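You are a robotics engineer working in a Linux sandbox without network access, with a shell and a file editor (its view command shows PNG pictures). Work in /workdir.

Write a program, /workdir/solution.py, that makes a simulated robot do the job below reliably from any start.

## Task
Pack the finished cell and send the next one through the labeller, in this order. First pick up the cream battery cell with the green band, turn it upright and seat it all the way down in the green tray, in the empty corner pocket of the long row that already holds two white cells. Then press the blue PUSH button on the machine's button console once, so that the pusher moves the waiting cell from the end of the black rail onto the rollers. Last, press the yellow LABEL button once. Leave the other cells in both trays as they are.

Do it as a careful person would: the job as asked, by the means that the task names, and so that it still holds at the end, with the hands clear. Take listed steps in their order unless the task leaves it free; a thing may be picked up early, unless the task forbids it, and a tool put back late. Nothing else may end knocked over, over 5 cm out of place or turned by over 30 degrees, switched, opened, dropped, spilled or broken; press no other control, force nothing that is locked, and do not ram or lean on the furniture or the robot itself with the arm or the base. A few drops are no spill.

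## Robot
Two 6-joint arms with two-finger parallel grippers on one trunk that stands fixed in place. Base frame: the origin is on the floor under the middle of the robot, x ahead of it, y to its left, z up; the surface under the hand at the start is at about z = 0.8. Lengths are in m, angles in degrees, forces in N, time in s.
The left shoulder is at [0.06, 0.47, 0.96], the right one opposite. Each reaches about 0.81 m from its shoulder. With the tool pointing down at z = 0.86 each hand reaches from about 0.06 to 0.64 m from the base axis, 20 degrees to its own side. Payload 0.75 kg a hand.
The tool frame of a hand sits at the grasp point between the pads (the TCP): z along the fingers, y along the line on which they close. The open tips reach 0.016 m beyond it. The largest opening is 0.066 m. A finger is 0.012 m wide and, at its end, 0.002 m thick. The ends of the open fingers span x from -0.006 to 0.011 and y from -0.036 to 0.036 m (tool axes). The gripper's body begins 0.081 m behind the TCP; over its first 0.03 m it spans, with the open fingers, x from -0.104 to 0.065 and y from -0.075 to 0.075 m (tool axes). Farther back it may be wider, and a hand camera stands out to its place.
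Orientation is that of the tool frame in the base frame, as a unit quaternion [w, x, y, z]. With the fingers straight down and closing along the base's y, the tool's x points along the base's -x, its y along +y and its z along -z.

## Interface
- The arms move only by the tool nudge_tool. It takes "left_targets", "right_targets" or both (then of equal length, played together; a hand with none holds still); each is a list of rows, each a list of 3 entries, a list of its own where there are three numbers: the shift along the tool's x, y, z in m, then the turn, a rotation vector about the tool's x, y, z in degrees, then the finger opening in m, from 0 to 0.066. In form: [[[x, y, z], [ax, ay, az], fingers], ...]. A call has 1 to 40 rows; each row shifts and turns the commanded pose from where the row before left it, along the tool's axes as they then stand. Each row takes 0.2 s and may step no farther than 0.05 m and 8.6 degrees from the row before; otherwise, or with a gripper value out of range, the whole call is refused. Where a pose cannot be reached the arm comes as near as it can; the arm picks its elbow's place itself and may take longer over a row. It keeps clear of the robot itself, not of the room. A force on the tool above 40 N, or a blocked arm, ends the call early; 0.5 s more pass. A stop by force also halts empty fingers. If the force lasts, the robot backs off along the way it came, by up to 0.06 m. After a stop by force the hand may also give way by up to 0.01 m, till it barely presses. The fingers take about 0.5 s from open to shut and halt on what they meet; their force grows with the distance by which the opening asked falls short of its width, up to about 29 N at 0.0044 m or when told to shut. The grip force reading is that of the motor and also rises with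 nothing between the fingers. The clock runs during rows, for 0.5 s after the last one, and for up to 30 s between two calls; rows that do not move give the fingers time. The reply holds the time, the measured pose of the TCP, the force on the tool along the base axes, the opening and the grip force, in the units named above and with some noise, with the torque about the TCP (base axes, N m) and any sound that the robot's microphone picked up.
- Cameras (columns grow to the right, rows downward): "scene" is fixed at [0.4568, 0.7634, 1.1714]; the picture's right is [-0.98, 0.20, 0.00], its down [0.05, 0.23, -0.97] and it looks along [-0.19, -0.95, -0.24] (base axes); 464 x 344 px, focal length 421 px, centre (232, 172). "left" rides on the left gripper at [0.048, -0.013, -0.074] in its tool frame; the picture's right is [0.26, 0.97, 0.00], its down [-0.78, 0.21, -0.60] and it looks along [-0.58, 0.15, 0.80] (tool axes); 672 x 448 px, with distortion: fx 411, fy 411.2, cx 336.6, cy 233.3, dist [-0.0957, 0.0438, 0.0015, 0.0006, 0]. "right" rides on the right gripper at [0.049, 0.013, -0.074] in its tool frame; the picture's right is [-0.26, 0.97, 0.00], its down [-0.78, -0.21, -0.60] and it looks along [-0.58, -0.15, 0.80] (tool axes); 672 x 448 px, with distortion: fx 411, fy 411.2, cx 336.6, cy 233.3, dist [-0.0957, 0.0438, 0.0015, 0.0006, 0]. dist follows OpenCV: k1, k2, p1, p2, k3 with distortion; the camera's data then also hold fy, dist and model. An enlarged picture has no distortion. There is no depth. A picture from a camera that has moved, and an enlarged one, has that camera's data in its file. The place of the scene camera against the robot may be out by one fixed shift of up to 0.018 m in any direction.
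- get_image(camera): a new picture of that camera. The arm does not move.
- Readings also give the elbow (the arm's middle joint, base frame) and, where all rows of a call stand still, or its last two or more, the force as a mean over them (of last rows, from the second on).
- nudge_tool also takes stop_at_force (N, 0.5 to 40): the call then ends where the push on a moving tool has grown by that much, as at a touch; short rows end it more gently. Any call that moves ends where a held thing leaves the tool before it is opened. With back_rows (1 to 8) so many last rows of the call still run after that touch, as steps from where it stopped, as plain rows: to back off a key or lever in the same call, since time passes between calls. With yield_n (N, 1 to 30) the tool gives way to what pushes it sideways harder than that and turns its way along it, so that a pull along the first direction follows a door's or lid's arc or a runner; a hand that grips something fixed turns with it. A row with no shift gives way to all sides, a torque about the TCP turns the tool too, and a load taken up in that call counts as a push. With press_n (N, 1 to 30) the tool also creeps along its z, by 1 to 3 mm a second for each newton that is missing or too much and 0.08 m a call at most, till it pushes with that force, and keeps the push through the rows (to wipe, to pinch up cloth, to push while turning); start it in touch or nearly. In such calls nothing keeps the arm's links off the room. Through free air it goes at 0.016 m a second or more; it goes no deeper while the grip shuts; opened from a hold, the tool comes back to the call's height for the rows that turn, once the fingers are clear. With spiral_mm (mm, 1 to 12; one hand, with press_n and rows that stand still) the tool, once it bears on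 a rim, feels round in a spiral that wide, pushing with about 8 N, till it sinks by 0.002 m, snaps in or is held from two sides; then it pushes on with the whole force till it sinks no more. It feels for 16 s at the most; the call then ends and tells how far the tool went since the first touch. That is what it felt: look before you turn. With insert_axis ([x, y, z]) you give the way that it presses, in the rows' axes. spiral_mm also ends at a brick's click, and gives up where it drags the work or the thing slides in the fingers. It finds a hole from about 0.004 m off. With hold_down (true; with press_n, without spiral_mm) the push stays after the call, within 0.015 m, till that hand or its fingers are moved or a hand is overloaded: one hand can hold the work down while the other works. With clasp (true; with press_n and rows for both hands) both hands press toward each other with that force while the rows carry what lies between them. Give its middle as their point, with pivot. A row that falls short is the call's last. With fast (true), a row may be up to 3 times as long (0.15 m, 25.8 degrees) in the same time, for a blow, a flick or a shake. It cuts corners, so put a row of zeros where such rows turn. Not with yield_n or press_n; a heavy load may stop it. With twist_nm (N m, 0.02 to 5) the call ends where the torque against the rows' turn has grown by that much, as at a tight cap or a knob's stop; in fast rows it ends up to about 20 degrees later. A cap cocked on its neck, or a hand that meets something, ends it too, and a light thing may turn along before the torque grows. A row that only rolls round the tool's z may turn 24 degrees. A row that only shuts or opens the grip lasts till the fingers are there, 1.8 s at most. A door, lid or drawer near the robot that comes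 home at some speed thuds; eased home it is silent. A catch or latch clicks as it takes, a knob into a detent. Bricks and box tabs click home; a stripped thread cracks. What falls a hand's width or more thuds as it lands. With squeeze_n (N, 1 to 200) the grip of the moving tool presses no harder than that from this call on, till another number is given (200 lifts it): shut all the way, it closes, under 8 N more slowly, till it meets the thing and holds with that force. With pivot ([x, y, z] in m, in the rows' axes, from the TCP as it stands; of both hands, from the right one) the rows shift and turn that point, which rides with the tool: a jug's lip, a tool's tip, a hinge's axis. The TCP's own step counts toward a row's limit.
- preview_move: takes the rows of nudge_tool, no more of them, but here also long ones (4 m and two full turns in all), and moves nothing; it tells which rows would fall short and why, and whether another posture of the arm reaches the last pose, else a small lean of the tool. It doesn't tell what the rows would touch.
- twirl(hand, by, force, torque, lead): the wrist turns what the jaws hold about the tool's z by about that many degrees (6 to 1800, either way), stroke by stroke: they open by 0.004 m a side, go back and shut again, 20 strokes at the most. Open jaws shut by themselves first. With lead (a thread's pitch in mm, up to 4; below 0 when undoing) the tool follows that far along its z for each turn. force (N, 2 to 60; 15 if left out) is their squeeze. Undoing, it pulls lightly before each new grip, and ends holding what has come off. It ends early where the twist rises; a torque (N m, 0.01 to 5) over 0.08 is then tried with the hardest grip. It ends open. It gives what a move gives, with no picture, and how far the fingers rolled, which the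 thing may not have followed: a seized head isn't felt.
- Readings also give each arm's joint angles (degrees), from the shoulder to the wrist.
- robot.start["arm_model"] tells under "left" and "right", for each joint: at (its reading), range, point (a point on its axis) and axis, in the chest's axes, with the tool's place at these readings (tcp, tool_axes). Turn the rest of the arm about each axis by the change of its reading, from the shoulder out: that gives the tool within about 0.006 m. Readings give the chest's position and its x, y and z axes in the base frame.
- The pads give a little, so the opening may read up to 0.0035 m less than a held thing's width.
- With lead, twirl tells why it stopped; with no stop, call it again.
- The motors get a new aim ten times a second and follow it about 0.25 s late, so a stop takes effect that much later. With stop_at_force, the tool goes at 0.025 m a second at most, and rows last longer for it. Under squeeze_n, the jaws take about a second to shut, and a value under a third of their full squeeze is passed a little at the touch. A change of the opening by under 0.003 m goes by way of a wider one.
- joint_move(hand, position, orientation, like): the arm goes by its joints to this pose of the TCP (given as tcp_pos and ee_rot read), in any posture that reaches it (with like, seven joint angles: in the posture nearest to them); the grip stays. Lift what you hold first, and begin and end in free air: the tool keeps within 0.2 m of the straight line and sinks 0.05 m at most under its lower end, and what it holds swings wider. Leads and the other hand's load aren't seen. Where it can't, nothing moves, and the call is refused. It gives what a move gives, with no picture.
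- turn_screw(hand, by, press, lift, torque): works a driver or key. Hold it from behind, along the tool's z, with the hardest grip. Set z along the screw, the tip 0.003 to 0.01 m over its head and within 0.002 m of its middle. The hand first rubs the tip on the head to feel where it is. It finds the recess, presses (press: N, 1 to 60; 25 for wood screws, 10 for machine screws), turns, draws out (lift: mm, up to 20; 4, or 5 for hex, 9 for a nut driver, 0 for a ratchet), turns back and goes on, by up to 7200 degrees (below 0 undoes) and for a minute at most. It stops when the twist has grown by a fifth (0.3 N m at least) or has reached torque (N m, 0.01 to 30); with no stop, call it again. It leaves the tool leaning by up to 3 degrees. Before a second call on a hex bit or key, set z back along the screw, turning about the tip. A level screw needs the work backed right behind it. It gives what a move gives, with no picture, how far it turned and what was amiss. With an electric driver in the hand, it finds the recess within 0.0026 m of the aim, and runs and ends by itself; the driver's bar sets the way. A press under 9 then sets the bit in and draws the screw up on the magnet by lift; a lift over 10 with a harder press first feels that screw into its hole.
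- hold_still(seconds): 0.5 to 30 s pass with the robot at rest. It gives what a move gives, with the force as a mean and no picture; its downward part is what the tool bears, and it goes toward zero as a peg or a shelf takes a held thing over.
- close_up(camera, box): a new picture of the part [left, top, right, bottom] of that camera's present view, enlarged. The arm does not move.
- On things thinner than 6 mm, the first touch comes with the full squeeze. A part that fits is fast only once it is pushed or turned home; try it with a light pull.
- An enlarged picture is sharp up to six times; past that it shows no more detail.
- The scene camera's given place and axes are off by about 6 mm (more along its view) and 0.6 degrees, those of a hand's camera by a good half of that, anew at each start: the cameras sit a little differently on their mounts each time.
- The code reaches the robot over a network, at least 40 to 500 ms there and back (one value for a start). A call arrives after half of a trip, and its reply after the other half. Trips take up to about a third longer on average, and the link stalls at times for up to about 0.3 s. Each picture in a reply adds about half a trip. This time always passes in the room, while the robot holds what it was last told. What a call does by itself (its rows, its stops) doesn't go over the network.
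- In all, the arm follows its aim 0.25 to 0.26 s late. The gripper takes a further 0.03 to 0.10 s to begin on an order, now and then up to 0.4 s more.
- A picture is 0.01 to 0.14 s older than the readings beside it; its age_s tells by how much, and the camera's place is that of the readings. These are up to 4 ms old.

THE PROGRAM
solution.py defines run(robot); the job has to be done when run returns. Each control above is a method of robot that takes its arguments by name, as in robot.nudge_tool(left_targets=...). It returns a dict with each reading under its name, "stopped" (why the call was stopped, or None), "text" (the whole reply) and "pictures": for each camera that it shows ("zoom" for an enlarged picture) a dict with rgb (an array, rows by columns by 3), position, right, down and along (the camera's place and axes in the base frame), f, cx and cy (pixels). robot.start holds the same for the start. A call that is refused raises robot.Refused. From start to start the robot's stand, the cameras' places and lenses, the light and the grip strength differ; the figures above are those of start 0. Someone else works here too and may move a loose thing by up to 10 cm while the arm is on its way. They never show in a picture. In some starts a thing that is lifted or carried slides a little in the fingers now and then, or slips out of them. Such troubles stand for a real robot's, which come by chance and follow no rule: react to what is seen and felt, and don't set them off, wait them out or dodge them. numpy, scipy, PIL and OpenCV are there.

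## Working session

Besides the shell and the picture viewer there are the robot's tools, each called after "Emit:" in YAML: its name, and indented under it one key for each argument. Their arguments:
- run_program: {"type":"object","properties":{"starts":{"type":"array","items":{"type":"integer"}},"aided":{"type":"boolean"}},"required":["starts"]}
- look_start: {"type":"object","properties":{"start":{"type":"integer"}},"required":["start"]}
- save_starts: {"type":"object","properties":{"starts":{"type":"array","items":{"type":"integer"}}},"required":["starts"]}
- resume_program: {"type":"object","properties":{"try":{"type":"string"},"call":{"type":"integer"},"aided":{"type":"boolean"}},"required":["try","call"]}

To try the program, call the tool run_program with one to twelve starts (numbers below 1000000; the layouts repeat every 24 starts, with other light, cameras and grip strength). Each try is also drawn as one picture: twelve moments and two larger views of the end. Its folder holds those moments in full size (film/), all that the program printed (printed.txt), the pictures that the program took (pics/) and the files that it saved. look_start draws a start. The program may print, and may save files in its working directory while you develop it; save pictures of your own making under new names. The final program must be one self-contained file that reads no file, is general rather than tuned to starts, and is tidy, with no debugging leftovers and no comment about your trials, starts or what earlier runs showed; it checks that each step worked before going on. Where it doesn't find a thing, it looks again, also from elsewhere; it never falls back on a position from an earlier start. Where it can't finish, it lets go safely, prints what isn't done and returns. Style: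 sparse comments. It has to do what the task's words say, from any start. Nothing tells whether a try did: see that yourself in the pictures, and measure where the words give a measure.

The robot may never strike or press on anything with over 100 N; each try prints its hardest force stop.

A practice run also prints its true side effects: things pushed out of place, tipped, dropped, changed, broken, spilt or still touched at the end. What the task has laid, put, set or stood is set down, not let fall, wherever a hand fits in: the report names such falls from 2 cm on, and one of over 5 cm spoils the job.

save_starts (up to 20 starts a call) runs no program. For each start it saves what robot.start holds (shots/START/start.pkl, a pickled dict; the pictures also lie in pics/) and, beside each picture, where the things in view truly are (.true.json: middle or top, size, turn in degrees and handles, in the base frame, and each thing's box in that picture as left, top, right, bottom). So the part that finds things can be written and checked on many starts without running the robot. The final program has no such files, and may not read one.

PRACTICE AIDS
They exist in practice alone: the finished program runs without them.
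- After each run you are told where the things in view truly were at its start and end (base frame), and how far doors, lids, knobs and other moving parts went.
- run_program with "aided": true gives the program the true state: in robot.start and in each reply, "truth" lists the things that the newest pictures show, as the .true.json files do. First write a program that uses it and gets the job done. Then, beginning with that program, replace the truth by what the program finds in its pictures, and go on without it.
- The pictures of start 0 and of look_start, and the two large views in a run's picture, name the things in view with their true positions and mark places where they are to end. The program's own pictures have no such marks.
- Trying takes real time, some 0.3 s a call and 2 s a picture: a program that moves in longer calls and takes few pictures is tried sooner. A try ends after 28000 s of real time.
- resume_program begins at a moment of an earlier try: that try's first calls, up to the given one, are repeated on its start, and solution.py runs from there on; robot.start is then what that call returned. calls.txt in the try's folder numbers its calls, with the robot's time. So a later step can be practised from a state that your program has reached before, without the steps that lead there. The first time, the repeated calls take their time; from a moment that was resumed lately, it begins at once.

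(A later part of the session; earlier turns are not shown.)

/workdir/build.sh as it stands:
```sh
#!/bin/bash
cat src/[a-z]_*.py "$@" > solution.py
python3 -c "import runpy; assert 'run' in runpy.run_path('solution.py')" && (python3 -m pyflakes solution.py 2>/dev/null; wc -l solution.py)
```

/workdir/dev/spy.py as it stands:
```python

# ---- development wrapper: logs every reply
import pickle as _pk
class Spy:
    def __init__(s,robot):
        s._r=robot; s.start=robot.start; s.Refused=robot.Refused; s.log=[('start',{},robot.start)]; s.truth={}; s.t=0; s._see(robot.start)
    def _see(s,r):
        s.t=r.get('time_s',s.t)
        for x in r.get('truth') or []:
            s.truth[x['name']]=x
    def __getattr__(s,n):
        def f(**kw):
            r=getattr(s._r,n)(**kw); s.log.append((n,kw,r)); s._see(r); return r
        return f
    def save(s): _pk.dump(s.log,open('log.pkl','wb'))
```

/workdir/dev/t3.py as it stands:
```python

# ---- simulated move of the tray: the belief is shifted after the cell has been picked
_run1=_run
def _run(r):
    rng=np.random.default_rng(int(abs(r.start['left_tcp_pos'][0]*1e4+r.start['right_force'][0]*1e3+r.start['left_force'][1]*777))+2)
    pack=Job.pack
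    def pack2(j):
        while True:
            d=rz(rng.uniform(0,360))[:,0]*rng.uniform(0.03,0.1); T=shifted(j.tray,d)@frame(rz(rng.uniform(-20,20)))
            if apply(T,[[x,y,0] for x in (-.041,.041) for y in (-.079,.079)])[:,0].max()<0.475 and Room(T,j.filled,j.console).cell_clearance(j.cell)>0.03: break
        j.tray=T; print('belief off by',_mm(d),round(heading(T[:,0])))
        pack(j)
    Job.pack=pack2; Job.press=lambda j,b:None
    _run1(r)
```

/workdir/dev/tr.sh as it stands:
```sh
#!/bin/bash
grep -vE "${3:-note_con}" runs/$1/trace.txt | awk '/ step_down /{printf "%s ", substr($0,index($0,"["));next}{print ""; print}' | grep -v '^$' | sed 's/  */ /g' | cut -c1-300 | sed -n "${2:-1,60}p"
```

Emit:
run_program:
  starts: [0,1,2,3,4,5]
  aided: true

```text
start 0: the program ran to its end; ended at 259 s after 84 calls; force stops 0; side effects: none; picture: runs/039_start0/film.png
truly, at the start (base frame, m): labelled cell middle [0.38, 0.195, 0.811], turned 0.0 degrees; green finished tray pocket two top [0.371, 0.067, 0.803], turned 180.0 degrees; blue push button middle [0.517, 0.031, 0.857], slid to -0.0 (shut 0.0, open 0.003); yellow label button middle [0.517, -0.009, 0.857], slid to -0.0 (shut 0.0, open 0.003); stock cell middle [0.371, -0.047, 0.838], turned -90.0 degrees; stock cell middle [0.371, -0.009, 0.838], turned -90.0 degrees; stock cell middle [0.409, -0.047, 0.838], turned -90.0 degrees; green finished tray middle [0.39, 0.01, 0.813], turned 180.0 degrees; red emergency stop middle [0.517, -0.142, 0.877], slid to 0.0 (shut 0.0, open 0.006); black reset button middle [0.517, -0.089, 0.857], slid to -0.0 (shut 0.0, open 0.003); green cycle button middle [0.517, -0.049, 0.857], slid to -0.0 (shut 0.0, open 0.003); white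 feed button middle [0.517, 0.071, 0.857], slid to -0.0 (shut 0.0, open 0.003); new cell middle [0.519, 0.153, 0.838], turned -61.0 degrees; new cell middle [0.519, 0.191, 0.838], turned -99.0 degrees; red main switch middle [0.571, -0.142, 0.862], turned to 90.0 degrees (shut 0.0, open 90.0); new cell middle [0.519, 0.229, 0.838], turned 94.0 degrees
truly, at the end (base frame, m): labelled cell middle [0.372, 0.066, 0.838], turned 31.0 degrees; green finished tray pocket two top [0.371, 0.067, 0.803], turned -180.0 degrees; blue push button middle [0.517, 0.031, 0.857], slid to -0.0 (shut 0.0, open 0.003); yellow label button middle [0.517, -0.009, 0.857], slid to -0.0 (shut 0.0, open 0.003); new cell middle [0.519, 0.267, 0.838], turned -111.0 degrees; new cell middle [0.519, 0.229, 0.838], turned 94.0 degrees; new cell middle [0.519, 0.191, 0.838], turned -99.0 degrees; cleaning brush middle [0.52, -0.37, 0.817], turned -96.0 degrees; red emergency stop middle [0.517, -0.142, 0.877], slid to 0.0 (shut 0.0, open 0.006); stock cell middle [0.371, -0.047, 0.838], turned -90.0 degrees; new cell middle [0.557, 0.267, 0.838], turned 129.0 degrees; new cell middle [0.519, 0.153, 0.838], turned -61.0 degrees; new cell middle [0.557, 0.229, 0.838], turned 46.0 degrees
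truly, parts that move: blue push button slides from 0 (shut) to 3 (open) mm: -0 at the start, -0 to -0 on the way, -0 at the end; yellow label button slides from 0 (shut) to 3 (open) mm: -0 at the start, -0 to -0 on the way, -0 at the end; red emergency stop slides from 0 (shut) to 6 (open) mm: 0 at the start, 0 to 0 on the way, 0 at the end; black reset button slides from 0 (shut) to 3 (open) mm: -0 at the start, -0 to -0 on the way, -0 at the end; green cycle button slides from 0 (shut) to 3 (open) mm: -0 at the start, -0 to -0 on the way, -0 at the end; white feed button slides from 0 (shut) to 3 (open) mm: -0 at the start, -0 to -0 on the way, -0 at the end; red main switch turns from 0 (shut) to 90 (open) degrees: 90 at the start, 90 to 90 on the way, 90 at the end; red tester probe slides from 0 (shut) to 13 (open) mm: 0 at the start, 0 to 0 on the way, 0 at the end
MOVED to [434.7 263.8 810.9] 20
cpu 22 heard [] {'pick': 3, 'feel_in': 1, 'lay_down': 0, 'recover': 0, 'back_away': 0, 'EXC': 0}

start 1: the program ran to its end; ended at 283 s after 99 calls; force stops 0; side effects: none; picture: runs/039_start1/film.png
truly, at the start (base frame, m): labelled cell middle [0.38, 0.145, 0.811], turned 0.0 degrees; green finished tray pocket two top [0.371, 0.017, 0.803], turned -180.0 degrees; blue push button middle [0.517, -0.019, 0.857], slid to -0.0 (shut 0.0, open 0.003); yellow label button middle [0.517, -0.059, 0.857], slid to -0.0 (shut 0.0, open 0.003); stock cell middle [0.371, -0.097, 0.838], turned -90.0 degrees; stock cell middle [0.409, -0.097, 0.838], turned -90.0 degrees; stock cell middle [0.371, -0.059, 0.838], turned -90.0 degrees; red emergency stop middle [0.517, -0.192, 0.877], slid to 0.0 (shut 0.0, open 0.006); green finished tray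 middle [0.39, -0.04, 0.813], turned -180.0 degrees; black reset button middle [0.517, -0.139, 0.857], slid to -0.0 (shut 0.0, open 0.003); green cycle button middle [0.517, -0.099, 0.857], slid to -0.0 (shut 0.0, open 0.003); red main switch middle [0.571, -0.192, 0.862], turned to 90.0 degrees (shut 0.0, open 90.0); white feed button middle [0.517, 0.021, 0.857], slid to -0.0 (shut 0.0, open 0.003); new cell middle [0.519, 0.103, 0.838], turned -61.0 degrees; new cell middle [0.519, 0.141, 0.838], turned -99.0 degrees; new cell middle [0.519, 0.179, 0.838], turned 94.0 degrees
truly, at the end (base frame, m): labelled cell middle [0.372, 0.015, 0.838], turned 23.0 degrees; green finished tray pocket two top [0.372, 0.016, 0.803], turned 180.0 degrees; blue push button middle [0.517, -0.019, 0.857], slid to -0.0 (shut 0.0, open 0.003); yellow label button middle [0.517, -0.059, 0.857], slid to -0.0 (shut 0.0, open 0.003); stock cell middle [0.371, -0.098, 0.838], turned -90.0 degrees; red emergency stop middle [0.517, -0.192, 0.877], slid to 0.0 (shut 0.0, open 0.006); stock cell middle [0.409, -0.098, 0.838], turned -90.0 degrees; stock cell middle [0.371, -0.06, 0.838], turned -90.0 degrees; new cell middle [0.519, 0.179, 0.838], turned 94.0 degrees; cleaning brush middle [0.52, -0.42, 0.817], turned -96.0 degrees
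truly, parts that move: blue push button slides from 0 (shut) to 3 (open) mm: -0 at the start, -0 to -0 on the way, -0 at the end; yellow label button slides from 0 (shut) to 3 (open) mm: -0 at the start, -0 to -0 on the way, -0 at the end; red emergency stop slides from 0 (shut) to 6 (open) mm: 0 at the start, 0 to 0 on the way, 0 at the end; black reset button slides from 0 (shut) to 3 (open) mm: -0 at the start, -0 to -0 on the way, -0 at the end; green cycle button slides from 0 (shut) to 3 (open) mm: -0 at the start, -0 to -0 on the way, -0 at the end; red main switch turns from 0 (shut) to 90 (open) degrees: 90 at the start, 90 to 90 on the way, 90 at the end; white feed button slides from 0 (shut) to 3 (open) mm: -0 at the start, -0 to -0 on the way, -0 at the end; red tester probe slides from 0 (shut) to 13 (open) mm: 0 at the start, 0 to 0 on the way, 0 at the end
MOVED to [311.8 180.7 810.9] 61
cpu 27 heard [] {'pick': 5, 'feel_in': 1, 'lay_down': 0, 'recover': 0, 'back_away': 0, 'EXC': 0}

start 2: the program ran to its end; ended at 230 s after 80 calls; force stops 0; side effects: none; picture: runs/039_start2/film.png
truly, at the start (base frame, m): labelled cell middle [0.38, 0.095, 0.811], turned 0.0 degrees; green finished tray pocket two top [0.371, -0.033, 0.803], turned -180.0 degrees; blue push button middle [0.517, -0.069, 0.857], slid to -0.0 (shut 0.0, open 0.003); yellow label button middle [0.517, -0.109, 0.857], slid to -0.0 (shut 0.0, open 0.003); stock cell middle [0.371, -0.147, 0.838], turned -90.0 degrees; red emergency stop middle [0.517, -0.242, 0.877], slid to 0.0 (shut 0.0, open 0.006); stock cell middle [0.409, -0.147, 0.838], turned -90.0 degrees; stock cell middle [0.371, -0.109, 0.838], turned -90.0 degrees; black reset button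 middle [0.517, -0.189, 0.857], slid to -0.0 (shut 0.0, open 0.003); green cycle button middle [0.517, -0.149, 0.857], slid to -0.0 (shut 0.0, open 0.003); green finished tray middle [0.39, -0.09, 0.813], turned -180.0 degrees; red main switch middle [0.571, -0.242, 0.862], turned to 90.0 degrees (shut 0.0, open 90.0); white feed button middle [0.517, -0.029, 0.857], slid to -0.0 (shut 0.0, open 0.003); new cell middle [0.519, 0.091, 0.838], turned -99.0 degrees; new cell middle [0.519, 0.129, 0.838], turned 94.0 degrees; new cell middle [0.519, 0.053, 0.838], turned -61.0 degrees
truly, at the end (base frame, m): labelled cell middle [0.371, -0.034, 0.838], turned 21.0 degrees; green finished tray pocket two top [0.371, -0.033, 0.803], turned 180.0 degrees; blue push button middle [0.517, -0.069, 0.857], slid to -0.0 (shut 0.0, open 0.003); yellow label button middle [0.517, -0.109, 0.857], slid to -0.0 (shut 0.0, open 0.003); stock cell middle [0.371, -0.147, 0.838], turned -90.0 degrees; stock cell middle [0.409, -0.147, 0.838], turned -90.0 degrees; stock cell middle [0.371, -0.109, 0.838], turned -90.0 degrees; red emergency stop middle [0.517, -0.242, 0.877], slid to 0.0 (shut 0.0, open 0.006); black reset button middle [0.517, -0.189, 0.857], slid to -0.0 (shut 0.0, open 0.003); green finished tray middle [0.39, -0.09, 0.813], turned 180.0 degrees; green cycle button middle [0.517, -0.149, 0.857], slid to -0.0 (shut 0.0, open 0.003); new cell middle [0.519, 0.167, 0.838], turned -110.0 degrees
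truly, parts that move: blue push button slides from 0 (shut) to 3 (open) mm: -0 at the start, -0 to -0 on the way, -0 at the end; yellow label button slides from 0 (shut) to 3 (open) mm: -0 at the start, -0 to -0 on the way, -0 at the end; red emergency stop slides from 0 (shut) to 6 (open) mm: 0 at the start, 0 to 0 on the way, 0 at the end; black reset button slides from 0 (shut) to 3 (open) mm: -0 at the start, -0 to -0 on the way, -0 at the end; green cycle button slides from 0 (shut) to 3 (open) mm: -0 at the start, -0 to -0 on the way, -0 at the end; red main switch turns from 0 (shut) to 90 (open) degrees: 90 at the start, 90 to 90 on the way, 90 at the end; white feed button slides from 0 (shut) to 3 (open) mm: -0 at the start, -0 to -0 on the way, -0 at the end; red tester probe slides from 0 (shut) to 13 (open) mm: 0 at the start, 0 to 0 on the way, 0 at the end
MOVED to [416.6 120.7 811.5] 43
cpu 20 heard [] {'pick': 3, 'feel_in': 1, 'lay_down': 0, 'recover': 0, 'back_away': 0, 'EXC': 0}

start 3: the program ran to its end; ended at 223 s after 81 calls; force stops 0; side effects: none; picture: runs/039_start3/film.png
truly, at the start (base frame, m): labelled cell middle [0.38, 0.195, 0.811], turned 0.0 degrees; green finished tray pocket two top [0.371, 0.067, 0.803], turned 180.0 degrees; blue push button middle [0.517, 0.031, 0.857], slid to -0.0 (shut 0.0, open 0.003); yellow label button middle [0.517, -0.009, 0.857], slid to -0.0 (shut 0.0, open 0.003); stock cell middle [0.371, -0.047, 0.838], turned -90.0 degrees; stock cell middle [0.371, -0.009, 0.838], turned -90.0 degrees; stock cell middle [0.409, -0.047, 0.838], turned -90.0 degrees; green finished tray middle [0.39, 0.01, 0.813], turned 180.0 degrees; white feed button middle [0.517, 0.071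, 0.857], slid to -0.0 (shut 0.0, open 0.003); new cell middle [0.519, 0.153, 0.838], turned -61.0 degrees; new cell middle [0.519, 0.191, 0.838], turned -99.0 degrees; red emergency stop middle [0.517, -0.142, 0.877], slid to 0.0 (shut 0.0, open 0.006); new cell middle [0.519, 0.229, 0.838], turned 94.0 degrees; black reset button middle [0.517, -0.089, 0.857], slid to -0.0 (shut 0.0, open 0.003); green cycle button middle [0.517, -0.049, 0.857], slid to -0.0 (shut 0.0, open 0.003); new cell middle [0.519, 0.267, 0.838], turned -111.0 degrees
truly, at the end (base frame, m): labelled cell middle [0.372, 0.065, 0.838], turned 32.0 degrees; green finished tray pocket two top [0.371, 0.067, 0.803], turned 180.0 degrees; blue push button middle [0.517, 0.031, 0.857], slid to -0.0 (shut 0.0, open 0.003); yellow label button middle [0.517, -0.009, 0.857], slid to -0.0 (shut 0.0, open 0.003); new cell middle [0.519, 0.267, 0.838], turned -111.0 degrees; new cell middle [0.519, 0.229, 0.838], turned 94.0 degrees; cleaning brush middle [0.52, -0.37, 0.817], turned -96.0 degrees; new cell middle [0.519, 0.191, 0.838], turned -99.0 degrees; red emergency stop middle [0.517, -0.142, 0.877], slid to 0.0 (shut 0.0, open 0.006); stock cell middle [0.371, -0.047, 0.838], turned -90.0 degrees; new cell middle [0.557, 0.267, 0.838], turned 129.0 degrees
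truly, parts that move: blue push button slides from 0 (shut) to 3 (open) mm: -0 at the start, -0 to -0 on the way, -0 at the end; yellow label button slides from 0 (shut) to 3 (open) mm: -0 at the start, -0 to -0 on the way, -0 at the end; white feed button slides from 0 (shut) to 3 (open) mm: -0 at the start, -0 to -0 on the way, -0 at the end; red emergency stop slides from 0 (shut) to 6 (open) mm: 0 at the start, 0 to 0 on the way, 0 at the end; black reset button slides from 0 (shut) to 3 (open) mm: -0 at the start, -0 to -0 on the way, -0 at the end; green cycle button slides from 0 (shut) to 3 (open) mm: -0 at the start, -0 to -0 on the way, -0 at the end; red main switch turns from 0 (shut) to 90 (open) degrees: 90 at the start, 90 to 90 on the way, 90 at the end; red tester probe slides from 0 (shut) to 13 (open) mm: 0 at the start, 0 to 0 on the way, 0 at the end
MOVED to [336.5 204.9 811.6] 66
cpu 20 heard [] {'pick': 3, 'feel_in': 1, 'lay_down': 0, 'recover': 0, 'back_away': 0, 'EXC': 0}

start 4: the program ran to its end; ended at 241 s after 82 calls; force stops 0; side effects: none; picture: runs/039_start4/film.png
truly, at the start (base frame, m): labelled cell middle [0.38, 0.145, 0.811], turned 0.0 degrees; green finished tray pocket two top [0.371, 0.017, 0.803], turned 180.0 degrees; blue push button middle [0.517, -0.019, 0.857], slid to -0.0 (shut 0.0, open 0.003); yellow label button middle [0.517, -0.059, 0.857], slid to -0.0 (shut 0.0, open 0.003); stock cell middle [0.371, -0.097, 0.838], turned -90.0 degrees; stock cell middle [0.371, -0.059, 0.838], turned -90.0 degrees; stock cell middle [0.409, -0.097, 0.838], turned -90.0 degrees; green finished tray middle [0.39, -0.04, 0.813], turned 180.0 degrees; new cell middle [0.519, 0.179, 0.838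], turned 94.0 degrees; new cell middle [0.519, 0.141, 0.838], turned -99.0 degrees; new cell middle [0.519, 0.217, 0.838], turned -111.0 degrees; new cell middle [0.519, 0.103, 0.838], turned -61.0 degrees; red emergency stop middle [0.517, -0.192, 0.877], slid to 0.0 (shut 0.0, open 0.006); white feed button middle [0.517, 0.021, 0.857], slid to -0.0 (shut 0.0, open 0.003); black reset button middle [0.517, -0.139, 0.857], slid to -0.0 (shut 0.0, open 0.003); green cycle button middle [0.517, -0.099, 0.857], slid to -0.0 (shut 0.0, open 0.003)
truly, at the end (base frame, m): labelled cell middle [0.373, 0.013, 0.838], turned 21.0 degrees; green finished tray pocket two top [0.373, 0.015, 0.803], turned 179.0 degrees; blue push button middle [0.517, -0.019, 0.857], slid to -0.0 (shut 0.0, open 0.003); yellow label button middle [0.517, -0.059, 0.857], slid to -0.0 (shut 0.0, open 0.003); stock cell middle [0.372, -0.1, 0.838], turned -91.0 degrees; red emergency stop middle [0.517, -0.192, 0.877], slid to 0.0 (shut 0.0, open 0.006); red tester probe middle [0.522, 0.43, 0.856], slid to 0.0 (shut 0.0, open 0.013); stock cell middle [0.41, -0.1, 0.838], turned -91.0 degrees; stock cell middle [0.372, -0.061, 0.838], turned -91.0 degrees; new cell middle [0.519, 0.217, 0.838], turned -111.0 degrees; cleaning brush middle [0.52, -0.42, 0.817], turned -96.0 degrees; new cell middle [0.519, 0.179, 0.838], turned 94.0 degrees
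truly, parts that move: blue push button slides from 0 (shut) to 3 (open) mm: -0 at the start, -0 to -0 on the way, -0 at the end; yellow label button slides from 0 (shut) to 3 (open) mm: -0 at the start, -0 to -0 on the way, -0 at the end; red emergency stop slides from 0 (shut) to 6 (open) mm: 0 at the start, 0 to 0 on the way, 0 at the end; white feed button slides from 0 (shut) to 3 (open) mm: -0 at the start, -0 to -0 on the way, -0 at the end; black reset button slides from 0 (shut) to 3 (open) mm: -0 at the start, -0 to -0 on the way, -0 at the end; green cycle button slides from 0 (shut) to 3 (open) mm: -0 at the start, -0 to -0 on the way, -0 at the end; red main switch turns from 0 (shut) to 90 (open) degrees: 90 at the start, 90 to 90 on the way, 90 at the end; red tester probe slides from 0 (shut) to 13 (open) mm: 0 at the start, 0 to 0 on the way, 0 at the end
MOVED to [343.6 179.9 810.9] 49
cpu 20 heard [] {'pick': 3, 'feel_in': 1, 'lay_down': 0, 'recover': 0, 'back_away': 0, 'EXC': 0}

start 5: the program ran to its end; ended at 276 s after 84 calls; force stops 0; side effects: none; picture: runs/039_start5/film.png
truly, at the start (base frame, m): labelled cell middle [0.38, 0.095, 0.811], turned 0.0 degrees; green finished tray pocket two top [0.371, -0.033, 0.803], turned -180.0 degrees; blue push button middle [0.517, -0.069, 0.857], slid to -0.0 (shut 0.0, open 0.003); yellow label button middle [0.517, -0.109, 0.857], slid to -0.0 (shut 0.0, open 0.003); stock cell middle [0.371, -0.147, 0.838], turned -90.0 degrees; red emergency stop middle [0.517, -0.242, 0.877], slid to 0.0 (shut 0.0, open 0.006); stock cell middle [0.409, -0.147, 0.838], turned -90.0 degrees; stock cell middle [0.371, -0.109, 0.838], turned -90.0 degrees; black reset button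 middle [0.517, -0.189, 0.857], slid to -0.0 (shut 0.0, open 0.003); green cycle button middle [0.517, -0.149, 0.857], slid to -0.0 (shut 0.0, open 0.003); green finished tray middle [0.39, -0.09, 0.813], turned -180.0 degrees; red main switch middle [0.571, -0.242, 0.862], turned to 90.0 degrees (shut 0.0, open 90.0); white feed button middle [0.517, -0.029, 0.857], slid to -0.0 (shut 0.0, open 0.003); new cell middle [0.519, 0.053, 0.838], turned -61.0 degrees; new cell middle [0.519, 0.091, 0.838], turned -99.0 degrees; new cell middle [0.519, 0.129, 0.838], turned 94.0 degrees
truly, at the end (base frame, m): labelled cell middle [0.372, -0.033, 0.838], turned 21.0 degrees; green finished tray pocket two top [0.371, -0.033, 0.803], turned -180.0 degrees; blue push button middle [0.517, -0.069, 0.857], slid to -0.0 (shut 0.0, open 0.003); yellow label button middle [0.517, -0.109, 0.857], slid to -0.0 (shut 0.0, open 0.003); stock cell middle [0.371, -0.147, 0.838], turned -90.0 degrees; stock cell middle [0.409, -0.147, 0.838], turned -90.0 degrees; stock cell middle [0.371, -0.109, 0.838], turned -90.0 degrees; red emergency stop middle [0.517, -0.242, 0.877], slid to 0.0 (shut 0.0, open 0.006); black reset button middle [0.517, -0.189, 0.857], slid to -0.0 (shut 0.0, open 0.003); green finished tray middle [0.39, -0.09, 0.813], turned -180.0 degrees; green cycle button middle [0.517, -0.149, 0.857], slid to -0.0 (shut 0.0, open 0.003); new cell middle [0.519, 0.167, 0.838], turned -110.0 degrees
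truly, parts that move: blue push button slides from 0 (shut) to 3 (open) mm: -0 at the start, -0 to -0 on the way, -0 at the end; yellow label button slides from 0 (shut) to 3 (open) mm: -0 at the start, -0 to -0 on the way, -0 at the end; red emergency stop slides from 0 (shut) to 6 (open) mm: 0 at the start, 0 to 0 on the way, 0 at the end; black reset button slides from 0 (shut) to 3 (open) mm: -0 at the start, -0 to -0 on the way, -0 at the end; green cycle button slides from 0 (shut) to 3 (open) mm: -0 at the start, -0 to -0 on the way, -0 at the end; red main switch turns from 0 (shut) to 90 (open) degrees: 90 at the start, 90 to 90 on the way, 90 at the end; white feed button slides from 0 (shut) to 3 (open) mm: -0 at the start, -0 to -0 on the way, -0 at the end; tester contact pin slides from 0 (shut) to 4 (open) mm: -0 at the start, -0 to -0 on the way, -0 at the end
MOVED to [302.  160.2 811.4] 85
cpu 21 heard [] {'pick': 3, 'feel_in': 1, 'lay_down': 0, 'recover': 0, 'back_away': 0, 'EXC': 0}
```

```bash
cd /workdir; dev/tr.sh 039_start1 8,30 'note_con|find_tray' | cut -c1-170; ./build.sh dev/spy.py dev/trace.py dev/t3.py
```

```text
36 t126 note_cell True [385.9 145.9 810.9] 90 -0.01 ([0.38, 0.145, 0.811], 0.0, 90)
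39 t131 note_cell True [386.4 152.5 810.3] 91 -0.02 ([0.38, 0.145, 0.811], 0.0, 90)
40 t136 pick False right [ 53. 48. 61. 37. 42. -59.] 0.066 ([0.38, 0.145, 0.811], 0.0, 90)
42 t137 note_cell True [386.1 144.4 810.8] 90 -0.0 ([0.38, 0.145, 0.811], 0.0, 90)
45 t144 note_cell True [385.9 145.7 811. ] 90 -0.01 ([0.38, 0.145, 0.811], 0.0, 90)
47 t147 note_cell True [386.1 145. 811.5] 90 -0.0 ([0.38, 0.145, 0.811], 0.0, 90)
50 t154 pick True right [ 55. 57. 52. 35. 42. -56.] 0.0201 ([0.38, 0.145, 0.821], 1.0, 89)
51 t154 gauge [-34.7 0.8 42.3] [42.6 -0.9]
[-2.9 0.6 0.1] [-0.4 0.9 1. ] [0.9 1. 0.9] 
59 t183 MOVED
61 t190 note_cell True [310.6 182.5 810.8] 61 -0.01 ([0.306, 0.182, 0.811], -29.0, 90)
62 t192 pick False right [ 53. 47. 61. 37. 42. -58.] 0.066 ([0.306, 0.182, 0.811], -29.0, 90)
63 t192 note_cell True [310.9 182.5 810.6] 61 -0.01 ([0.306, 0.182, 0.811], -29.0, 90)
63 t192 find_cell 
66 t206 note_cell True [311. 181.6 810.2] 61 -0.01 ([0.306, 0.182, 0.811], -29.0, 90)
68 t210 note_cell True [311. 181.1 811. ] 61 -0.01 ([0.306, 0.182, 0.811], -29.0, 90)
70 t214 note_cell True [311. 180.8 811.2] 61 -0.01 ([0.306, 0.182, 0.811], -29.0, 90)
73 t220 pick True left [ 65. 32. 96. -29. 76. 139.] 0.0201 ([0.307, 0.181, 0.825], -30.0, 90)
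74 t220 gauge [-40. -0.3 37.3] [47.2 0.3]
77 t234 gauge [-39.9 -0.4 37.2] [47.2 0.3]
79 t236 gauge [-39.9 -0.3 37.3] [47.2 0.3]
79 t236 bring True [39. 32. 95. 73. 49. 70.] foot-rim [ 0.1 -1.5 14.6] tilt [0.2 0.2] ([0.371, 0.016, 0.875], 22.0, 1)
[ 2. 0.4 10.9] [ 0.2 -0.4 7.8] [-0.1 -0.3 6.1] [-0.1 -0.5 3.9] [-0.6 -0.1 1. ] [-0.8 -0.1 -2.1] [-0.1 -0.1 -1.6] [-0.6 0.4 -3.3] [-0.9 0. 14.7] [ 0.1 0.1 10.9] [0.2 0.2 6
1457 solution.py
```

Emit:
run_program:
  starts: [6,7,8,9,10,3]
  aided: true

```text
start 6: the program ran to its end; ended at 196 s after 59 calls; force stops 0; side effects: none; picture: runs/040_start6/film.png
truly, at the start (base frame, m): labelled cell middle [0.38, 0.195, 0.811], turned 0.0 degrees; green finished tray pocket two top [0.371, 0.067, 0.803], turned 180.0 degrees; blue push button middle [0.517, 0.031, 0.857], slid to -0.0 (shut 0.0, open 0.003); yellow label button middle [0.517, -0.009, 0.857], slid to -0.0 (shut 0.0, open 0.003); stock cell middle [0.371, -0.047, 0.838], turned -90.0 degrees; stock cell middle [0.371, -0.009, 0.838], turned -90.0 degrees; stock cell middle [0.409, -0.047, 0.838], turned -90.0 degrees; green finished tray middle [0.39, 0.01, 0.813], turned 180.0 degrees; red emergency stop middle [0.517, -0.142, 0.877], slid to 0.0 (shut 0.0, open 0.006); new cell middle [0.519, 0.191, 0.838], turned -99.0 degrees; new cell middle [0.519, 0.153, 0.838], turned -61.0 degrees; new cell middle [0.519, 0.229, 0.838], turned 94.0 degrees; black reset button middle [0.517, -0.089, 0.857], slid to -0.0 (shut 0.0, open 0.003); green cycle button middle [0.517, -0.049, 0.857], slid to -0.0 (shut 0.0, open 0.003); new cell middle [0.519, 0.267, 0.838], turned -111.0 degrees; blue returned cell middle [0.557, 0.191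, 0.838], turned -70.0 degrees
truly, at the end (base frame, m): labelled cell middle [0.294, 0.118, 0.811], turned -90.0 degrees; green finished tray pocket two top [0.371, 0.067, 0.803], turned 180.0 degrees; new cell middle [0.519, 0.267, 0.838], turned -111.0 degrees; new cell middle [0.519, 0.229, 0.838], turned 94.0 degrees; red tester probe middle [0.522, 0.48, 0.856], slid to 0.0 (shut 0.0, open 0.013); cleaning brush middle [0.52, -0.37, 0.817], turned -96.0 degrees; new cell middle [0.519, 0.191, 0.838], turned -99.0 degrees; red emergency stop middle [0.517, -0.142, 0.877], slid to 0.0 (shut 0.0, open 0.006); stock cell middle [0.371, -0.047, 0.838], turned -90.0 degrees; new cell middle [0.557, 0.267, 0.838], turned 129.0 degrees; new cell middle [0.519, 0.153, 0.838], turned -61.0 degrees
truly, parts that move: blue push button slides from 0 (shut) to 3 (open) mm: -0 at the start, -0 to -0 on the way, -0 at the end; yellow label button slides from 0 (shut) to 3 (open) mm: -0 at the start, -0 to -0 on the way, -0 at the end; red emergency stop slides from 0 (shut) to 6 (open) mm: 0 at the start, 0 to 0 on the way, 0 at the end; black reset button slides from 0 (shut) to 3 (open) mm: -0 at the start, -0 to -0 on the way, -0 at the end; green cycle button slides from 0 (shut) to 3 (open) mm: -0 at the start, -0 to -0 on the way, -0 at the end; red main switch turns from 0 (shut) to 90 (open) degrees: 90 at the start, 90 to 90 on the way, 90 at the end; red tester probe slides from 0 (shut) to 13 (open) mm: 0 at the start, 0 to 0 on the way, 0 at the end; white feed button slides from 0 (shut) to 3 (open) mm: -0 at the start, -0 to -0 on the way, -0 at the end
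belief off by [-79.7 -49.5   0. ] -16
Not done: seat the cream cell in the green tray; press PUSH; press LABEL (the green tray is no longer to be seen).
cpu 20 heard [] {'pick': 1, 'feel_in': 0, 'lay_down': 1, 'recover': 0, 'back_away': 1, 'EXC': 1}

start 7: the program ran to its end; ended at 172 s after 55 calls; force stops 0; side effects: none; picture: runs/040_start7/film.png
truly, at the start (base frame, m): labelled cell middle [0.38, 0.145, 0.811], turned 0.0 degrees; green finished tray pocket two top [0.371, 0.017, 0.803], turned 180.0 degrees; blue push button middle [0.517, -0.019, 0.857], slid to -0.0 (shut 0.0, open 0.003); yellow label button middle [0.517, -0.059, 0.857], slid to -0.0 (shut 0.0, open 0.003); stock cell middle [0.371, -0.097, 0.838], turned -90.0 degrees; stock cell middle [0.371, -0.059, 0.838], turned -90.0 degrees; stock cell middle [0.409, -0.097, 0.838], turned -90.0 degrees; green finished tray middle [0.39, -0.04, 0.813], turned 180.0 degrees; red emergency stop middle [0.517, -0.192, 0.877], slid to 0.0 (shut 0.0, open 0.006); green cycle button middle [0.517, -0.099, 0.857], slid to -0.0 (shut 0.0, open 0.003); black reset button middle [0.517, -0.139, 0.857], slid to -0.0 (shut 0.0, open 0.003); white feed button middle [0.517, 0.021, 0.857], slid to -0.0 (shut 0.0, open 0.003); new cell middle [0.519, 0.103, 0.838], turned -61.0 degrees; new cell middle [0.519, 0.141, 0.838], turned -99.0 degrees; new cell middle [0.519, 0.179, 0.838], turned 94.0 degrees; new cell middle [0.519, 0.217, 0.838], turned -111.0 degrees
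truly, at the end (base frame, m): labelled cell middle [0.37, 0.016, 0.838], turned 19.0 degrees; green finished tray pocket two top [0.37, 0.017, 0.803], turned -179.0 degrees; blue push button middle [0.517, -0.019, 0.857], slid to -0.0 (shut 0.0, open 0.003); yellow label button middle [0.517, -0.059, 0.857], slid to -0.0 (shut 0.0, open 0.003); stock cell middle [0.371, -0.097, 0.838], turned -89.0 degrees; red emergency stop middle [0.517, -0.192, 0.877], slid to 0.0 (shut 0.0, open 0.006); stock cell middle [0.409, -0.097, 0.838], turned -89.0 degrees; stock cell middle [0.371, -0.059, 0.838], turned -89.0 degrees; new cell middle [0.519, 0.217, 0.838], turned -111.0 degrees; cleaning brush middle [0.52, -0.42, 0.817], turned -96.0 degrees; new cell middle [0.519, 0.179, 0.838], turned 94.0 degrees; black reset button middle [0.517, -0.139, 0.857], slid to -0.0 (shut 0.0, open 0.003)
truly, parts that move: blue push button slides from 0 (shut) to 3 (open) mm: -0 at the start, -0 to -0 on the way, -0 at the end; yellow label button slides from 0 (shut) to 3 (open) mm: -0 at the start, -0 to -0 on the way, -0 at the end; red emergency stop slides from 0 (shut) to 6 (open) mm: 0 at the start, 0 to 0 on the way, 0 at the end; green cycle button slides from 0 (shut) to 3 (open) mm: -0 at the start, -0 to -0 on the way, -0 at the end; black reset button slides from 0 (shut) to 3 (open) mm: -0 at the start, -0 to -0 on the way, -0 at the end; white feed button slides from 0 (shut) to 3 (open) mm: -0 at the start, -0 to -0 on the way, -0 at the end; red main switch turns from 0 (shut) to 90 (open) degrees: 90 at the start, 90 to 90 on the way, 90 at the end; red tester probe slides from 0 (shut) to 13 (open) mm: 0 at the start, 0 to 0 on the way, 0 at the end
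belief off by [-50.1  18.1   0. ] 1
cpu 21 heard [] {'pick': 1, 'feel_in': 1, 'lay_down': 0, 'recover': 0, 'back_away': 0, 'EXC': 0}

start 8: the program ran to its end; ended at 218 s after 64 calls; force stops 0; side effects: none; picture: runs/040_start8/film.png
truly, at the start (base frame, m): labelled cell middle [0.38, 0.095, 0.811], turned 0.0 degrees; green finished tray pocket two top [0.371, -0.033, 0.803], turned -180.0 degrees; blue push button middle [0.517, -0.069, 0.857], slid to -0.0 (shut 0.0, open 0.003); yellow label button middle [0.517, -0.109, 0.857], slid to -0.0 (shut 0.0, open 0.003); stock cell middle [0.371, -0.147, 0.838], turned -90.0 degrees; red emergency stop middle [0.517, -0.242, 0.877], slid to 0.0 (shut 0.0, open 0.006); stock cell middle [0.409, -0.147, 0.838], turned -90.0 degrees; stock cell middle [0.371, -0.109, 0.838], turned -90.0 degrees; black reset button middle [0.517, -0.189, 0.857], slid to -0.0 (shut 0.0, open 0.003); green cycle button middle [0.517, -0.149, 0.857], slid to -0.0 (shut 0.0, open 0.003); green finished tray middle [0.39, -0.09, 0.813], turned -180.0 degrees; red main switch middle [0.571, -0.242, 0.862], turned to 90.0 degrees (shut 0.0, open 90.0); white feed button middle [0.517, -0.029, 0.857], slid to -0.0 (shut 0.0, open 0.003); new cell middle [0.519, 0.091, 0.838], turned -99.0 degrees; new cell middle [0.519, 0.129, 0.838], turned 94.0 degrees; new cell middle [0.519, 0.053, 0.838], turned -61.0 degrees
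truly, at the end (base frame, m): labelled cell middle [0.372, -0.032, 0.838], turned 89.0 degrees; green finished tray pocket two top [0.371, -0.033, 0.803], turned 180.0 degrees; blue push button middle [0.517, -0.069, 0.857], slid to -0.0 (shut 0.0, open 0.003); yellow label button middle [0.517, -0.109, 0.857], slid to -0.0 (shut 0.0, open 0.003); stock cell middle [0.371, -0.147, 0.838], turned -90.0 degrees; stock cell middle [0.409, -0.147, 0.838], turned -90.0 degrees; red emergency stop middle [0.517, -0.242, 0.877], slid to 0.0 (shut 0.0, open 0.006); stock cell middle [0.371, -0.108, 0.838], turned -90.0 degrees; black reset button middle [0.517, -0.189, 0.857], slid to -0.0 (shut 0.0, open 0.003); green finished tray middle [0.39, -0.09, 0.813], turned 180.0 degrees; green cycle button middle [0.517, -0.149, 0.857], slid to -0.0 (shut 0.0, open 0.003); red main switch middle [0.571, -0.242, 0.862], turned to 90.0 degrees (shut 0.0, open 90.0); cleaning brush middle [0.52, -0.47, 0.817], turned -96.0 degrees; new cell middle [0.519, 0.167, 0.838], turned -110.0 degrees
truly, parts that move: blue push button slides from 0 (shut) to 3 (open) mm: -0 at the start, -0 to -0 on the way, -0 at the end; yellow label button slides from 0 (shut) to 3 (open) mm: -0 at the start, -0 to -0 on the way, -0 at the end; red emergency stop slides from 0 (shut) to 6 (open) mm: 0 at the start, 0 to 0 on the way, 0 at the end; black reset button slides from 0 (shut) to 3 (open) mm: -0 at the start, -0 to -0 on the way, -0 at the end; green cycle button slides from 0 (shut) to 3 (open) mm: -0 at the start, -0 to -0 on the way, -0 at the end; red main switch turns from 0 (shut) to 90 (open) degrees: 90 at the start, 90 to 90 on the way, 90 at the end; white feed button slides from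 0 (shut) to 3 (open) mm: -0 at the start, -0 to -0 on the way, -0 at the end; tester contact pin slides from 0 (shut) to 4 (open) mm: -0 at the start, -0 to -0 on the way, -0 at the end
belief off by [-23.5 -94.5   0. ] -5
cpu 23 heard [] {'pick': 1, 'feel_in': 1, 'lay_down': 0, 'recover': 0, 'back_away': 1, 'EXC': 0}

start 9: the program ran to its end; ended at 185 s after 62 calls; force stops 0; side effects: none; picture: runs/040_start9/film.png
truly, at the start (base frame, m): labelled cell middle [0.38, 0.145, 0.811], turned 0.0 degrees; green finished tray pocket two top [0.371, 0.017, 0.803], turned -180.0 degrees; blue push button middle [0.517, -0.019, 0.857], slid to -0.0 (shut 0.0, open 0.003); yellow label button middle [0.517, -0.059, 0.857], slid to -0.0 (shut 0.0, open 0.003); stock cell middle [0.371, -0.097, 0.838], turned -90.0 degrees; stock cell middle [0.371, -0.059, 0.838], turned -90.0 degrees; stock cell middle [0.409, -0.097, 0.838], turned -90.0 degrees; green finished tray middle [0.39, -0.04, 0.813], turned -180.0 degrees; red emergency stop middle [0.517, -0.192, 0.877], slid to 0.0 (shut 0.0, open 0.006); green cycle button middle [0.517, -0.099, 0.857], slid to -0.0 (shut 0.0, open 0.003); black reset button middle [0.517, -0.139, 0.857], slid to -0.0 (shut 0.0, open 0.003); white feed button middle [0.517, 0.021, 0.857], slid to -0.0 (shut 0.0, open 0.003); new cell middle [0.519, 0.141, 0.838], turned -99.0 degrees; new cell middle [0.519, 0.103, 0.838], turned -61.0 degrees; new cell middle [0.519, 0.179, 0.838], turned 94.0 degrees; red main switch middle [0.571, -0.192, 0.862], turned to 90.0 degrees (shut 0.0, open 90.0)
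truly, at the end (base frame, m): labelled cell middle [0.373, 0.018, 0.838], turned 109.0 degrees; green finished tray pocket two top [0.372, 0.017, 0.803], turned 180.0 degrees; blue push button middle [0.517, -0.019, 0.857], slid to -0.0 (shut 0.0, open 0.003); yellow label button middle [0.517, -0.059, 0.857], slid to -0.0 (shut 0.0, open 0.003); stock cell middle [0.371, -0.097, 0.838], turned -90.0 degrees; red emergency stop middle [0.517, -0.192, 0.877], slid to 0.0 (shut 0.0, open 0.006); stock cell middle [0.409, -0.097, 0.838], turned -90.0 degrees; red tester probe middle [0.522, 0.43, 0.856], slid to 0.0 (shut 0.0, open 0.013); stock cell middle [0.371, -0.059, 0.838], turned -90.0 degrees; new cell middle [0.519, 0.217, 0.838], turned -110.0 degrees; cleaning brush middle [0.52, -0.42, 0.817], turned -96.0 degrees; new cell middle [0.519, 0.179, 0.838], turned 94.0 degrees
truly, parts that move: blue push button slides from 0 (shut) to 3 (open) mm: -0 at the start, -0 to -0 on the way, -0 at the end; yellow label button slides from 0 (shut) to 3 (open) mm: -0 at the start, -0 to -0 on the way, -0 at the end; red emergency stop slides from 0 (shut) to 6 (open) mm: 0 at the start, 0 to 0 on the way, 0 at the end; green cycle button slides from 0 (shut) to 3 (open) mm: -0 at the start, -0 to -0 on the way, -0 at the end; black reset button slides from 0 (shut) to 3 (open) mm: -0 at the start, -0 to -0 on the way, -0 at the end; white feed button slides from 0 (shut) to 3 (open) mm: -0 at the start, -0 to -0 on the way, -0 at the end; red main switch turns from 0 (shut) to 90 (open) degrees: 90 at the start, 90 to 90 on the way, 90 at the end; red tester probe slides from 0 (shut) to 13 (open) mm: 0 at the start, 0 to 0 on the way, 0 at the end
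belief off by [  5.8 -86.3   0. ] -19
cpu 23 heard [] {'pick': 1, 'feel_in': 1, 'lay_down': 0, 'recover': 0, 'back_away': 1, 'EXC': 0}

start 10: the program ran to its end; ended at 168 s after 56 calls; force stops 0; side effects: none; picture: runs/040_start10/film.png
truly, at the start (base frame, m): labelled cell middle [0.38, 0.095, 0.811], turned 0.0 degrees; green finished tray pocket two top [0.371, -0.033, 0.803], turned -180.0 degrees; blue push button middle [0.517, -0.069, 0.857], slid to -0.0 (shut 0.0, open 0.003); yellow label button middle [0.517, -0.109, 0.857], slid to -0.0 (shut 0.0, open 0.003); stock cell middle [0.371, -0.147, 0.838], turned -90.0 degrees; stock cell middle [0.371, -0.109, 0.838], turned -90.0 degrees; stock cell middle [0.409, -0.147, 0.838], turned -90.0 degrees; red emergency stop middle [0.517, -0.242, 0.877], slid to 0.0 (shut 0.0, open 0.006); green finished tray middle [0.39, -0.09, 0.813], turned -180.0 degrees; black reset button middle [0.517, -0.189, 0.857], slid to -0.0 (shut 0.0, open 0.003); green cycle button middle [0.517, -0.149, 0.857], slid to -0.0 (shut 0.0, open 0.003); new cell middle [0.519, 0.091, 0.838], turned -99.0 degrees; new cell middle [0.519, 0.129, 0.838], turned 94.0 degrees; new cell middle [0.519, 0.053, 0.838], turned -61.0 degrees; new cell middle [0.519, 0.167, 0.838], turned -110.0 degrees; white feed button middle [0.517, -0.029, 0.857], slid to -0.0 (shut 0.0, open 0.003)
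truly, at the end (base frame, m): labelled cell middle [0.373, -0.047, 0.838], turned 92.0 degrees; green finished tray pocket two top [0.372, -0.047, 0.803], turned -178.0 degrees; blue push button middle [0.517, -0.069, 0.857], slid to -0.0 (shut 0.0, open 0.003); yellow label button middle [0.517, -0.109, 0.857], slid to -0.0 (shut 0.0, open 0.003); stock cell middle [0.377, -0.161, 0.838], turned -88.0 degrees; stock cell middle [0.415, -0.16, 0.838], turned -87.0 degrees; stock cell middle [0.375, -0.124, 0.838], turned -82.0 degrees; red emergency stop middle [0.517, -0.242, 0.877], slid to 0.0 (shut 0.0, open 0.006); black reset button middle [0.517, -0.189, 0.857], slid to -0.0 (shut 0.0, open 0.003); green finished tray middle [0.394, -0.103, 0.813], turned -178.0 degrees; green cycle button middle [0.517, -0.149, 0.857], slid to -0.0 (shut 0.0, open 0.003); new cell middle [0.519, 0.167, 0.838], turned -110.0 degrees
truly, parts that move: blue push button slides from 0 (shut) to 3 (open) mm: -0 at the start, -0 to -0 on the way, -0 at the end; yellow label button slides from 0 (shut) to 3 (open) mm: -0 at the start, -0 to -0 on the way, -0 at the end; red emergency stop slides from 0 (shut) to 6 (open) mm: 0 at the start, 0 to 0 on the way, 0 at the end; black reset button slides from 0 (shut) to 3 (open) mm: -0 at the start, -0 to -0 on the way, -0 at the end; green cycle button slides from 0 (shut) to 3 (open) mm: -0 at the start, -0 to -0 on the way, -0 at the end; white feed button slides from 0 (shut) to 3 (open) mm: -0 at the start, -0 to -0 on the way, -0 at the end; red main switch turns from 0 (shut) to 90 (open) degrees: 90 at the start, 90 to 90 on the way, 90 at the end
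belief off by [ -3.2 -99.5   0. ] 6
cpu 21 heard [] {'pick': 1, 'feel_in': 1, 'lay_down': 0, 'recover': 0, 'back_away': 1, 'EXC': 0}

start 3: the program ran to its end; ended at 178 s after 58 calls; force stops 0; side effects: none; picture: runs/040_start3/film.png
truly, at the start (base frame, m): labelled cell middle [0.38, 0.195, 0.811], turned 0.0 degrees; green finished tray pocket two top [0.371, 0.067, 0.803], turned 180.0 degrees; blue push button middle [0.517, 0.031, 0.857], slid to -0.0 (shut 0.0, open 0.003); yellow label button middle [0.517, -0.009, 0.857], slid to -0.0 (shut 0.0, open 0.003); stock cell middle [0.371, -0.047, 0.838], turned -90.0 degrees; stock cell middle [0.371, -0.009, 0.838], turned -90.0 degrees; stock cell middle [0.409, -0.047, 0.838], turned -90.0 degrees; green finished tray middle [0.39, 0.01, 0.813], turned 180.0 degrees; white feed button middle [0.517, 0.071, 0.857], slid to -0.0 (shut 0.0, open 0.003); new cell middle [0.519, 0.153, 0.838], turned -61.0 degrees; new cell middle [0.519, 0.191, 0.838], turned -99.0 degrees; red emergency stop middle [0.517, -0.142, 0.877], slid to 0.0 (shut 0.0, open 0.006); new cell middle [0.519, 0.229, 0.838], turned 94.0 degrees; black reset button middle [0.517, -0.089, 0.857], slid to -0.0 (shut 0.0, open 0.003); green cycle button middle [0.517, -0.049, 0.857], slid to -0.0 (shut 0.0, open 0.003); new cell middle [0.519, 0.267, 0.838], turned -111.0 degrees
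truly, at the end (base frame, m): labelled cell middle [0.372, 0.067, 0.838], turned 30.0 degrees; green finished tray pocket two top [0.371, 0.067, 0.803], turned -180.0 degrees; blue push button middle [0.517, 0.031, 0.857], slid to -0.0 (shut 0.0, open 0.003); yellow label button middle [0.517, -0.009, 0.857], slid to -0.0 (shut 0.0, open 0.003); new cell middle [0.519, 0.267, 0.838], turned -111.0 degrees; new cell middle [0.519, 0.229, 0.838], turned 94.0 degrees; cleaning brush middle [0.52, -0.37, 0.817], turned -96.0 degrees; new cell middle [0.519, 0.191, 0.838], turned -99.0 degrees; red emergency stop middle [0.517, -0.142, 0.877], slid to 0.0 (shut 0.0, open 0.006); stock cell middle [0.371, -0.047, 0.838], turned -90.0 degrees; new cell middle [0.557, 0.267, 0.838], turned 129.0 degrees
truly, parts that move: blue push button slides from 0 (shut) to 3 (open) mm: -0 at the start, -0 to -0 on the way, -0 at the end; yellow label button slides from 0 (shut) to 3 (open) mm: -0 at the start, -0 to -0 on the way, -0 at the end; white feed button slides from 0 (shut) to 3 (open) mm: -0 at the start, -0 to -0 on the way, -0 at the end; red emergency stop slides from 0 (shut) to 6 (open) mm: 0 at the start, 0 to 0 on the way, 0 at the end; black reset button slides from 0 (shut) to 3 (open) mm: -0 at the start, -0 to -0 on the way, -0 at the end; green cycle button slides from 0 (shut) to 3 (open) mm: -0 at the start, -0 to -0 on the way, -0 at the end; red main switch turns from 0 (shut) to 90 (open) degrees: 90 at the start, 90 to 90 on the way, 90 at the end; red tester probe slides from 0 (shut) to 13 (open) mm: 0 at the start, 0 to 0 on the way, 0 at the end
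belief off by [-6.  30.9  0. ] 16
cpu 23 heard [] {'pick': 1, 'feel_in': 1, 'lay_down': 0, 'recover': 0, 'back_away': 1, 'EXC': 0}
```

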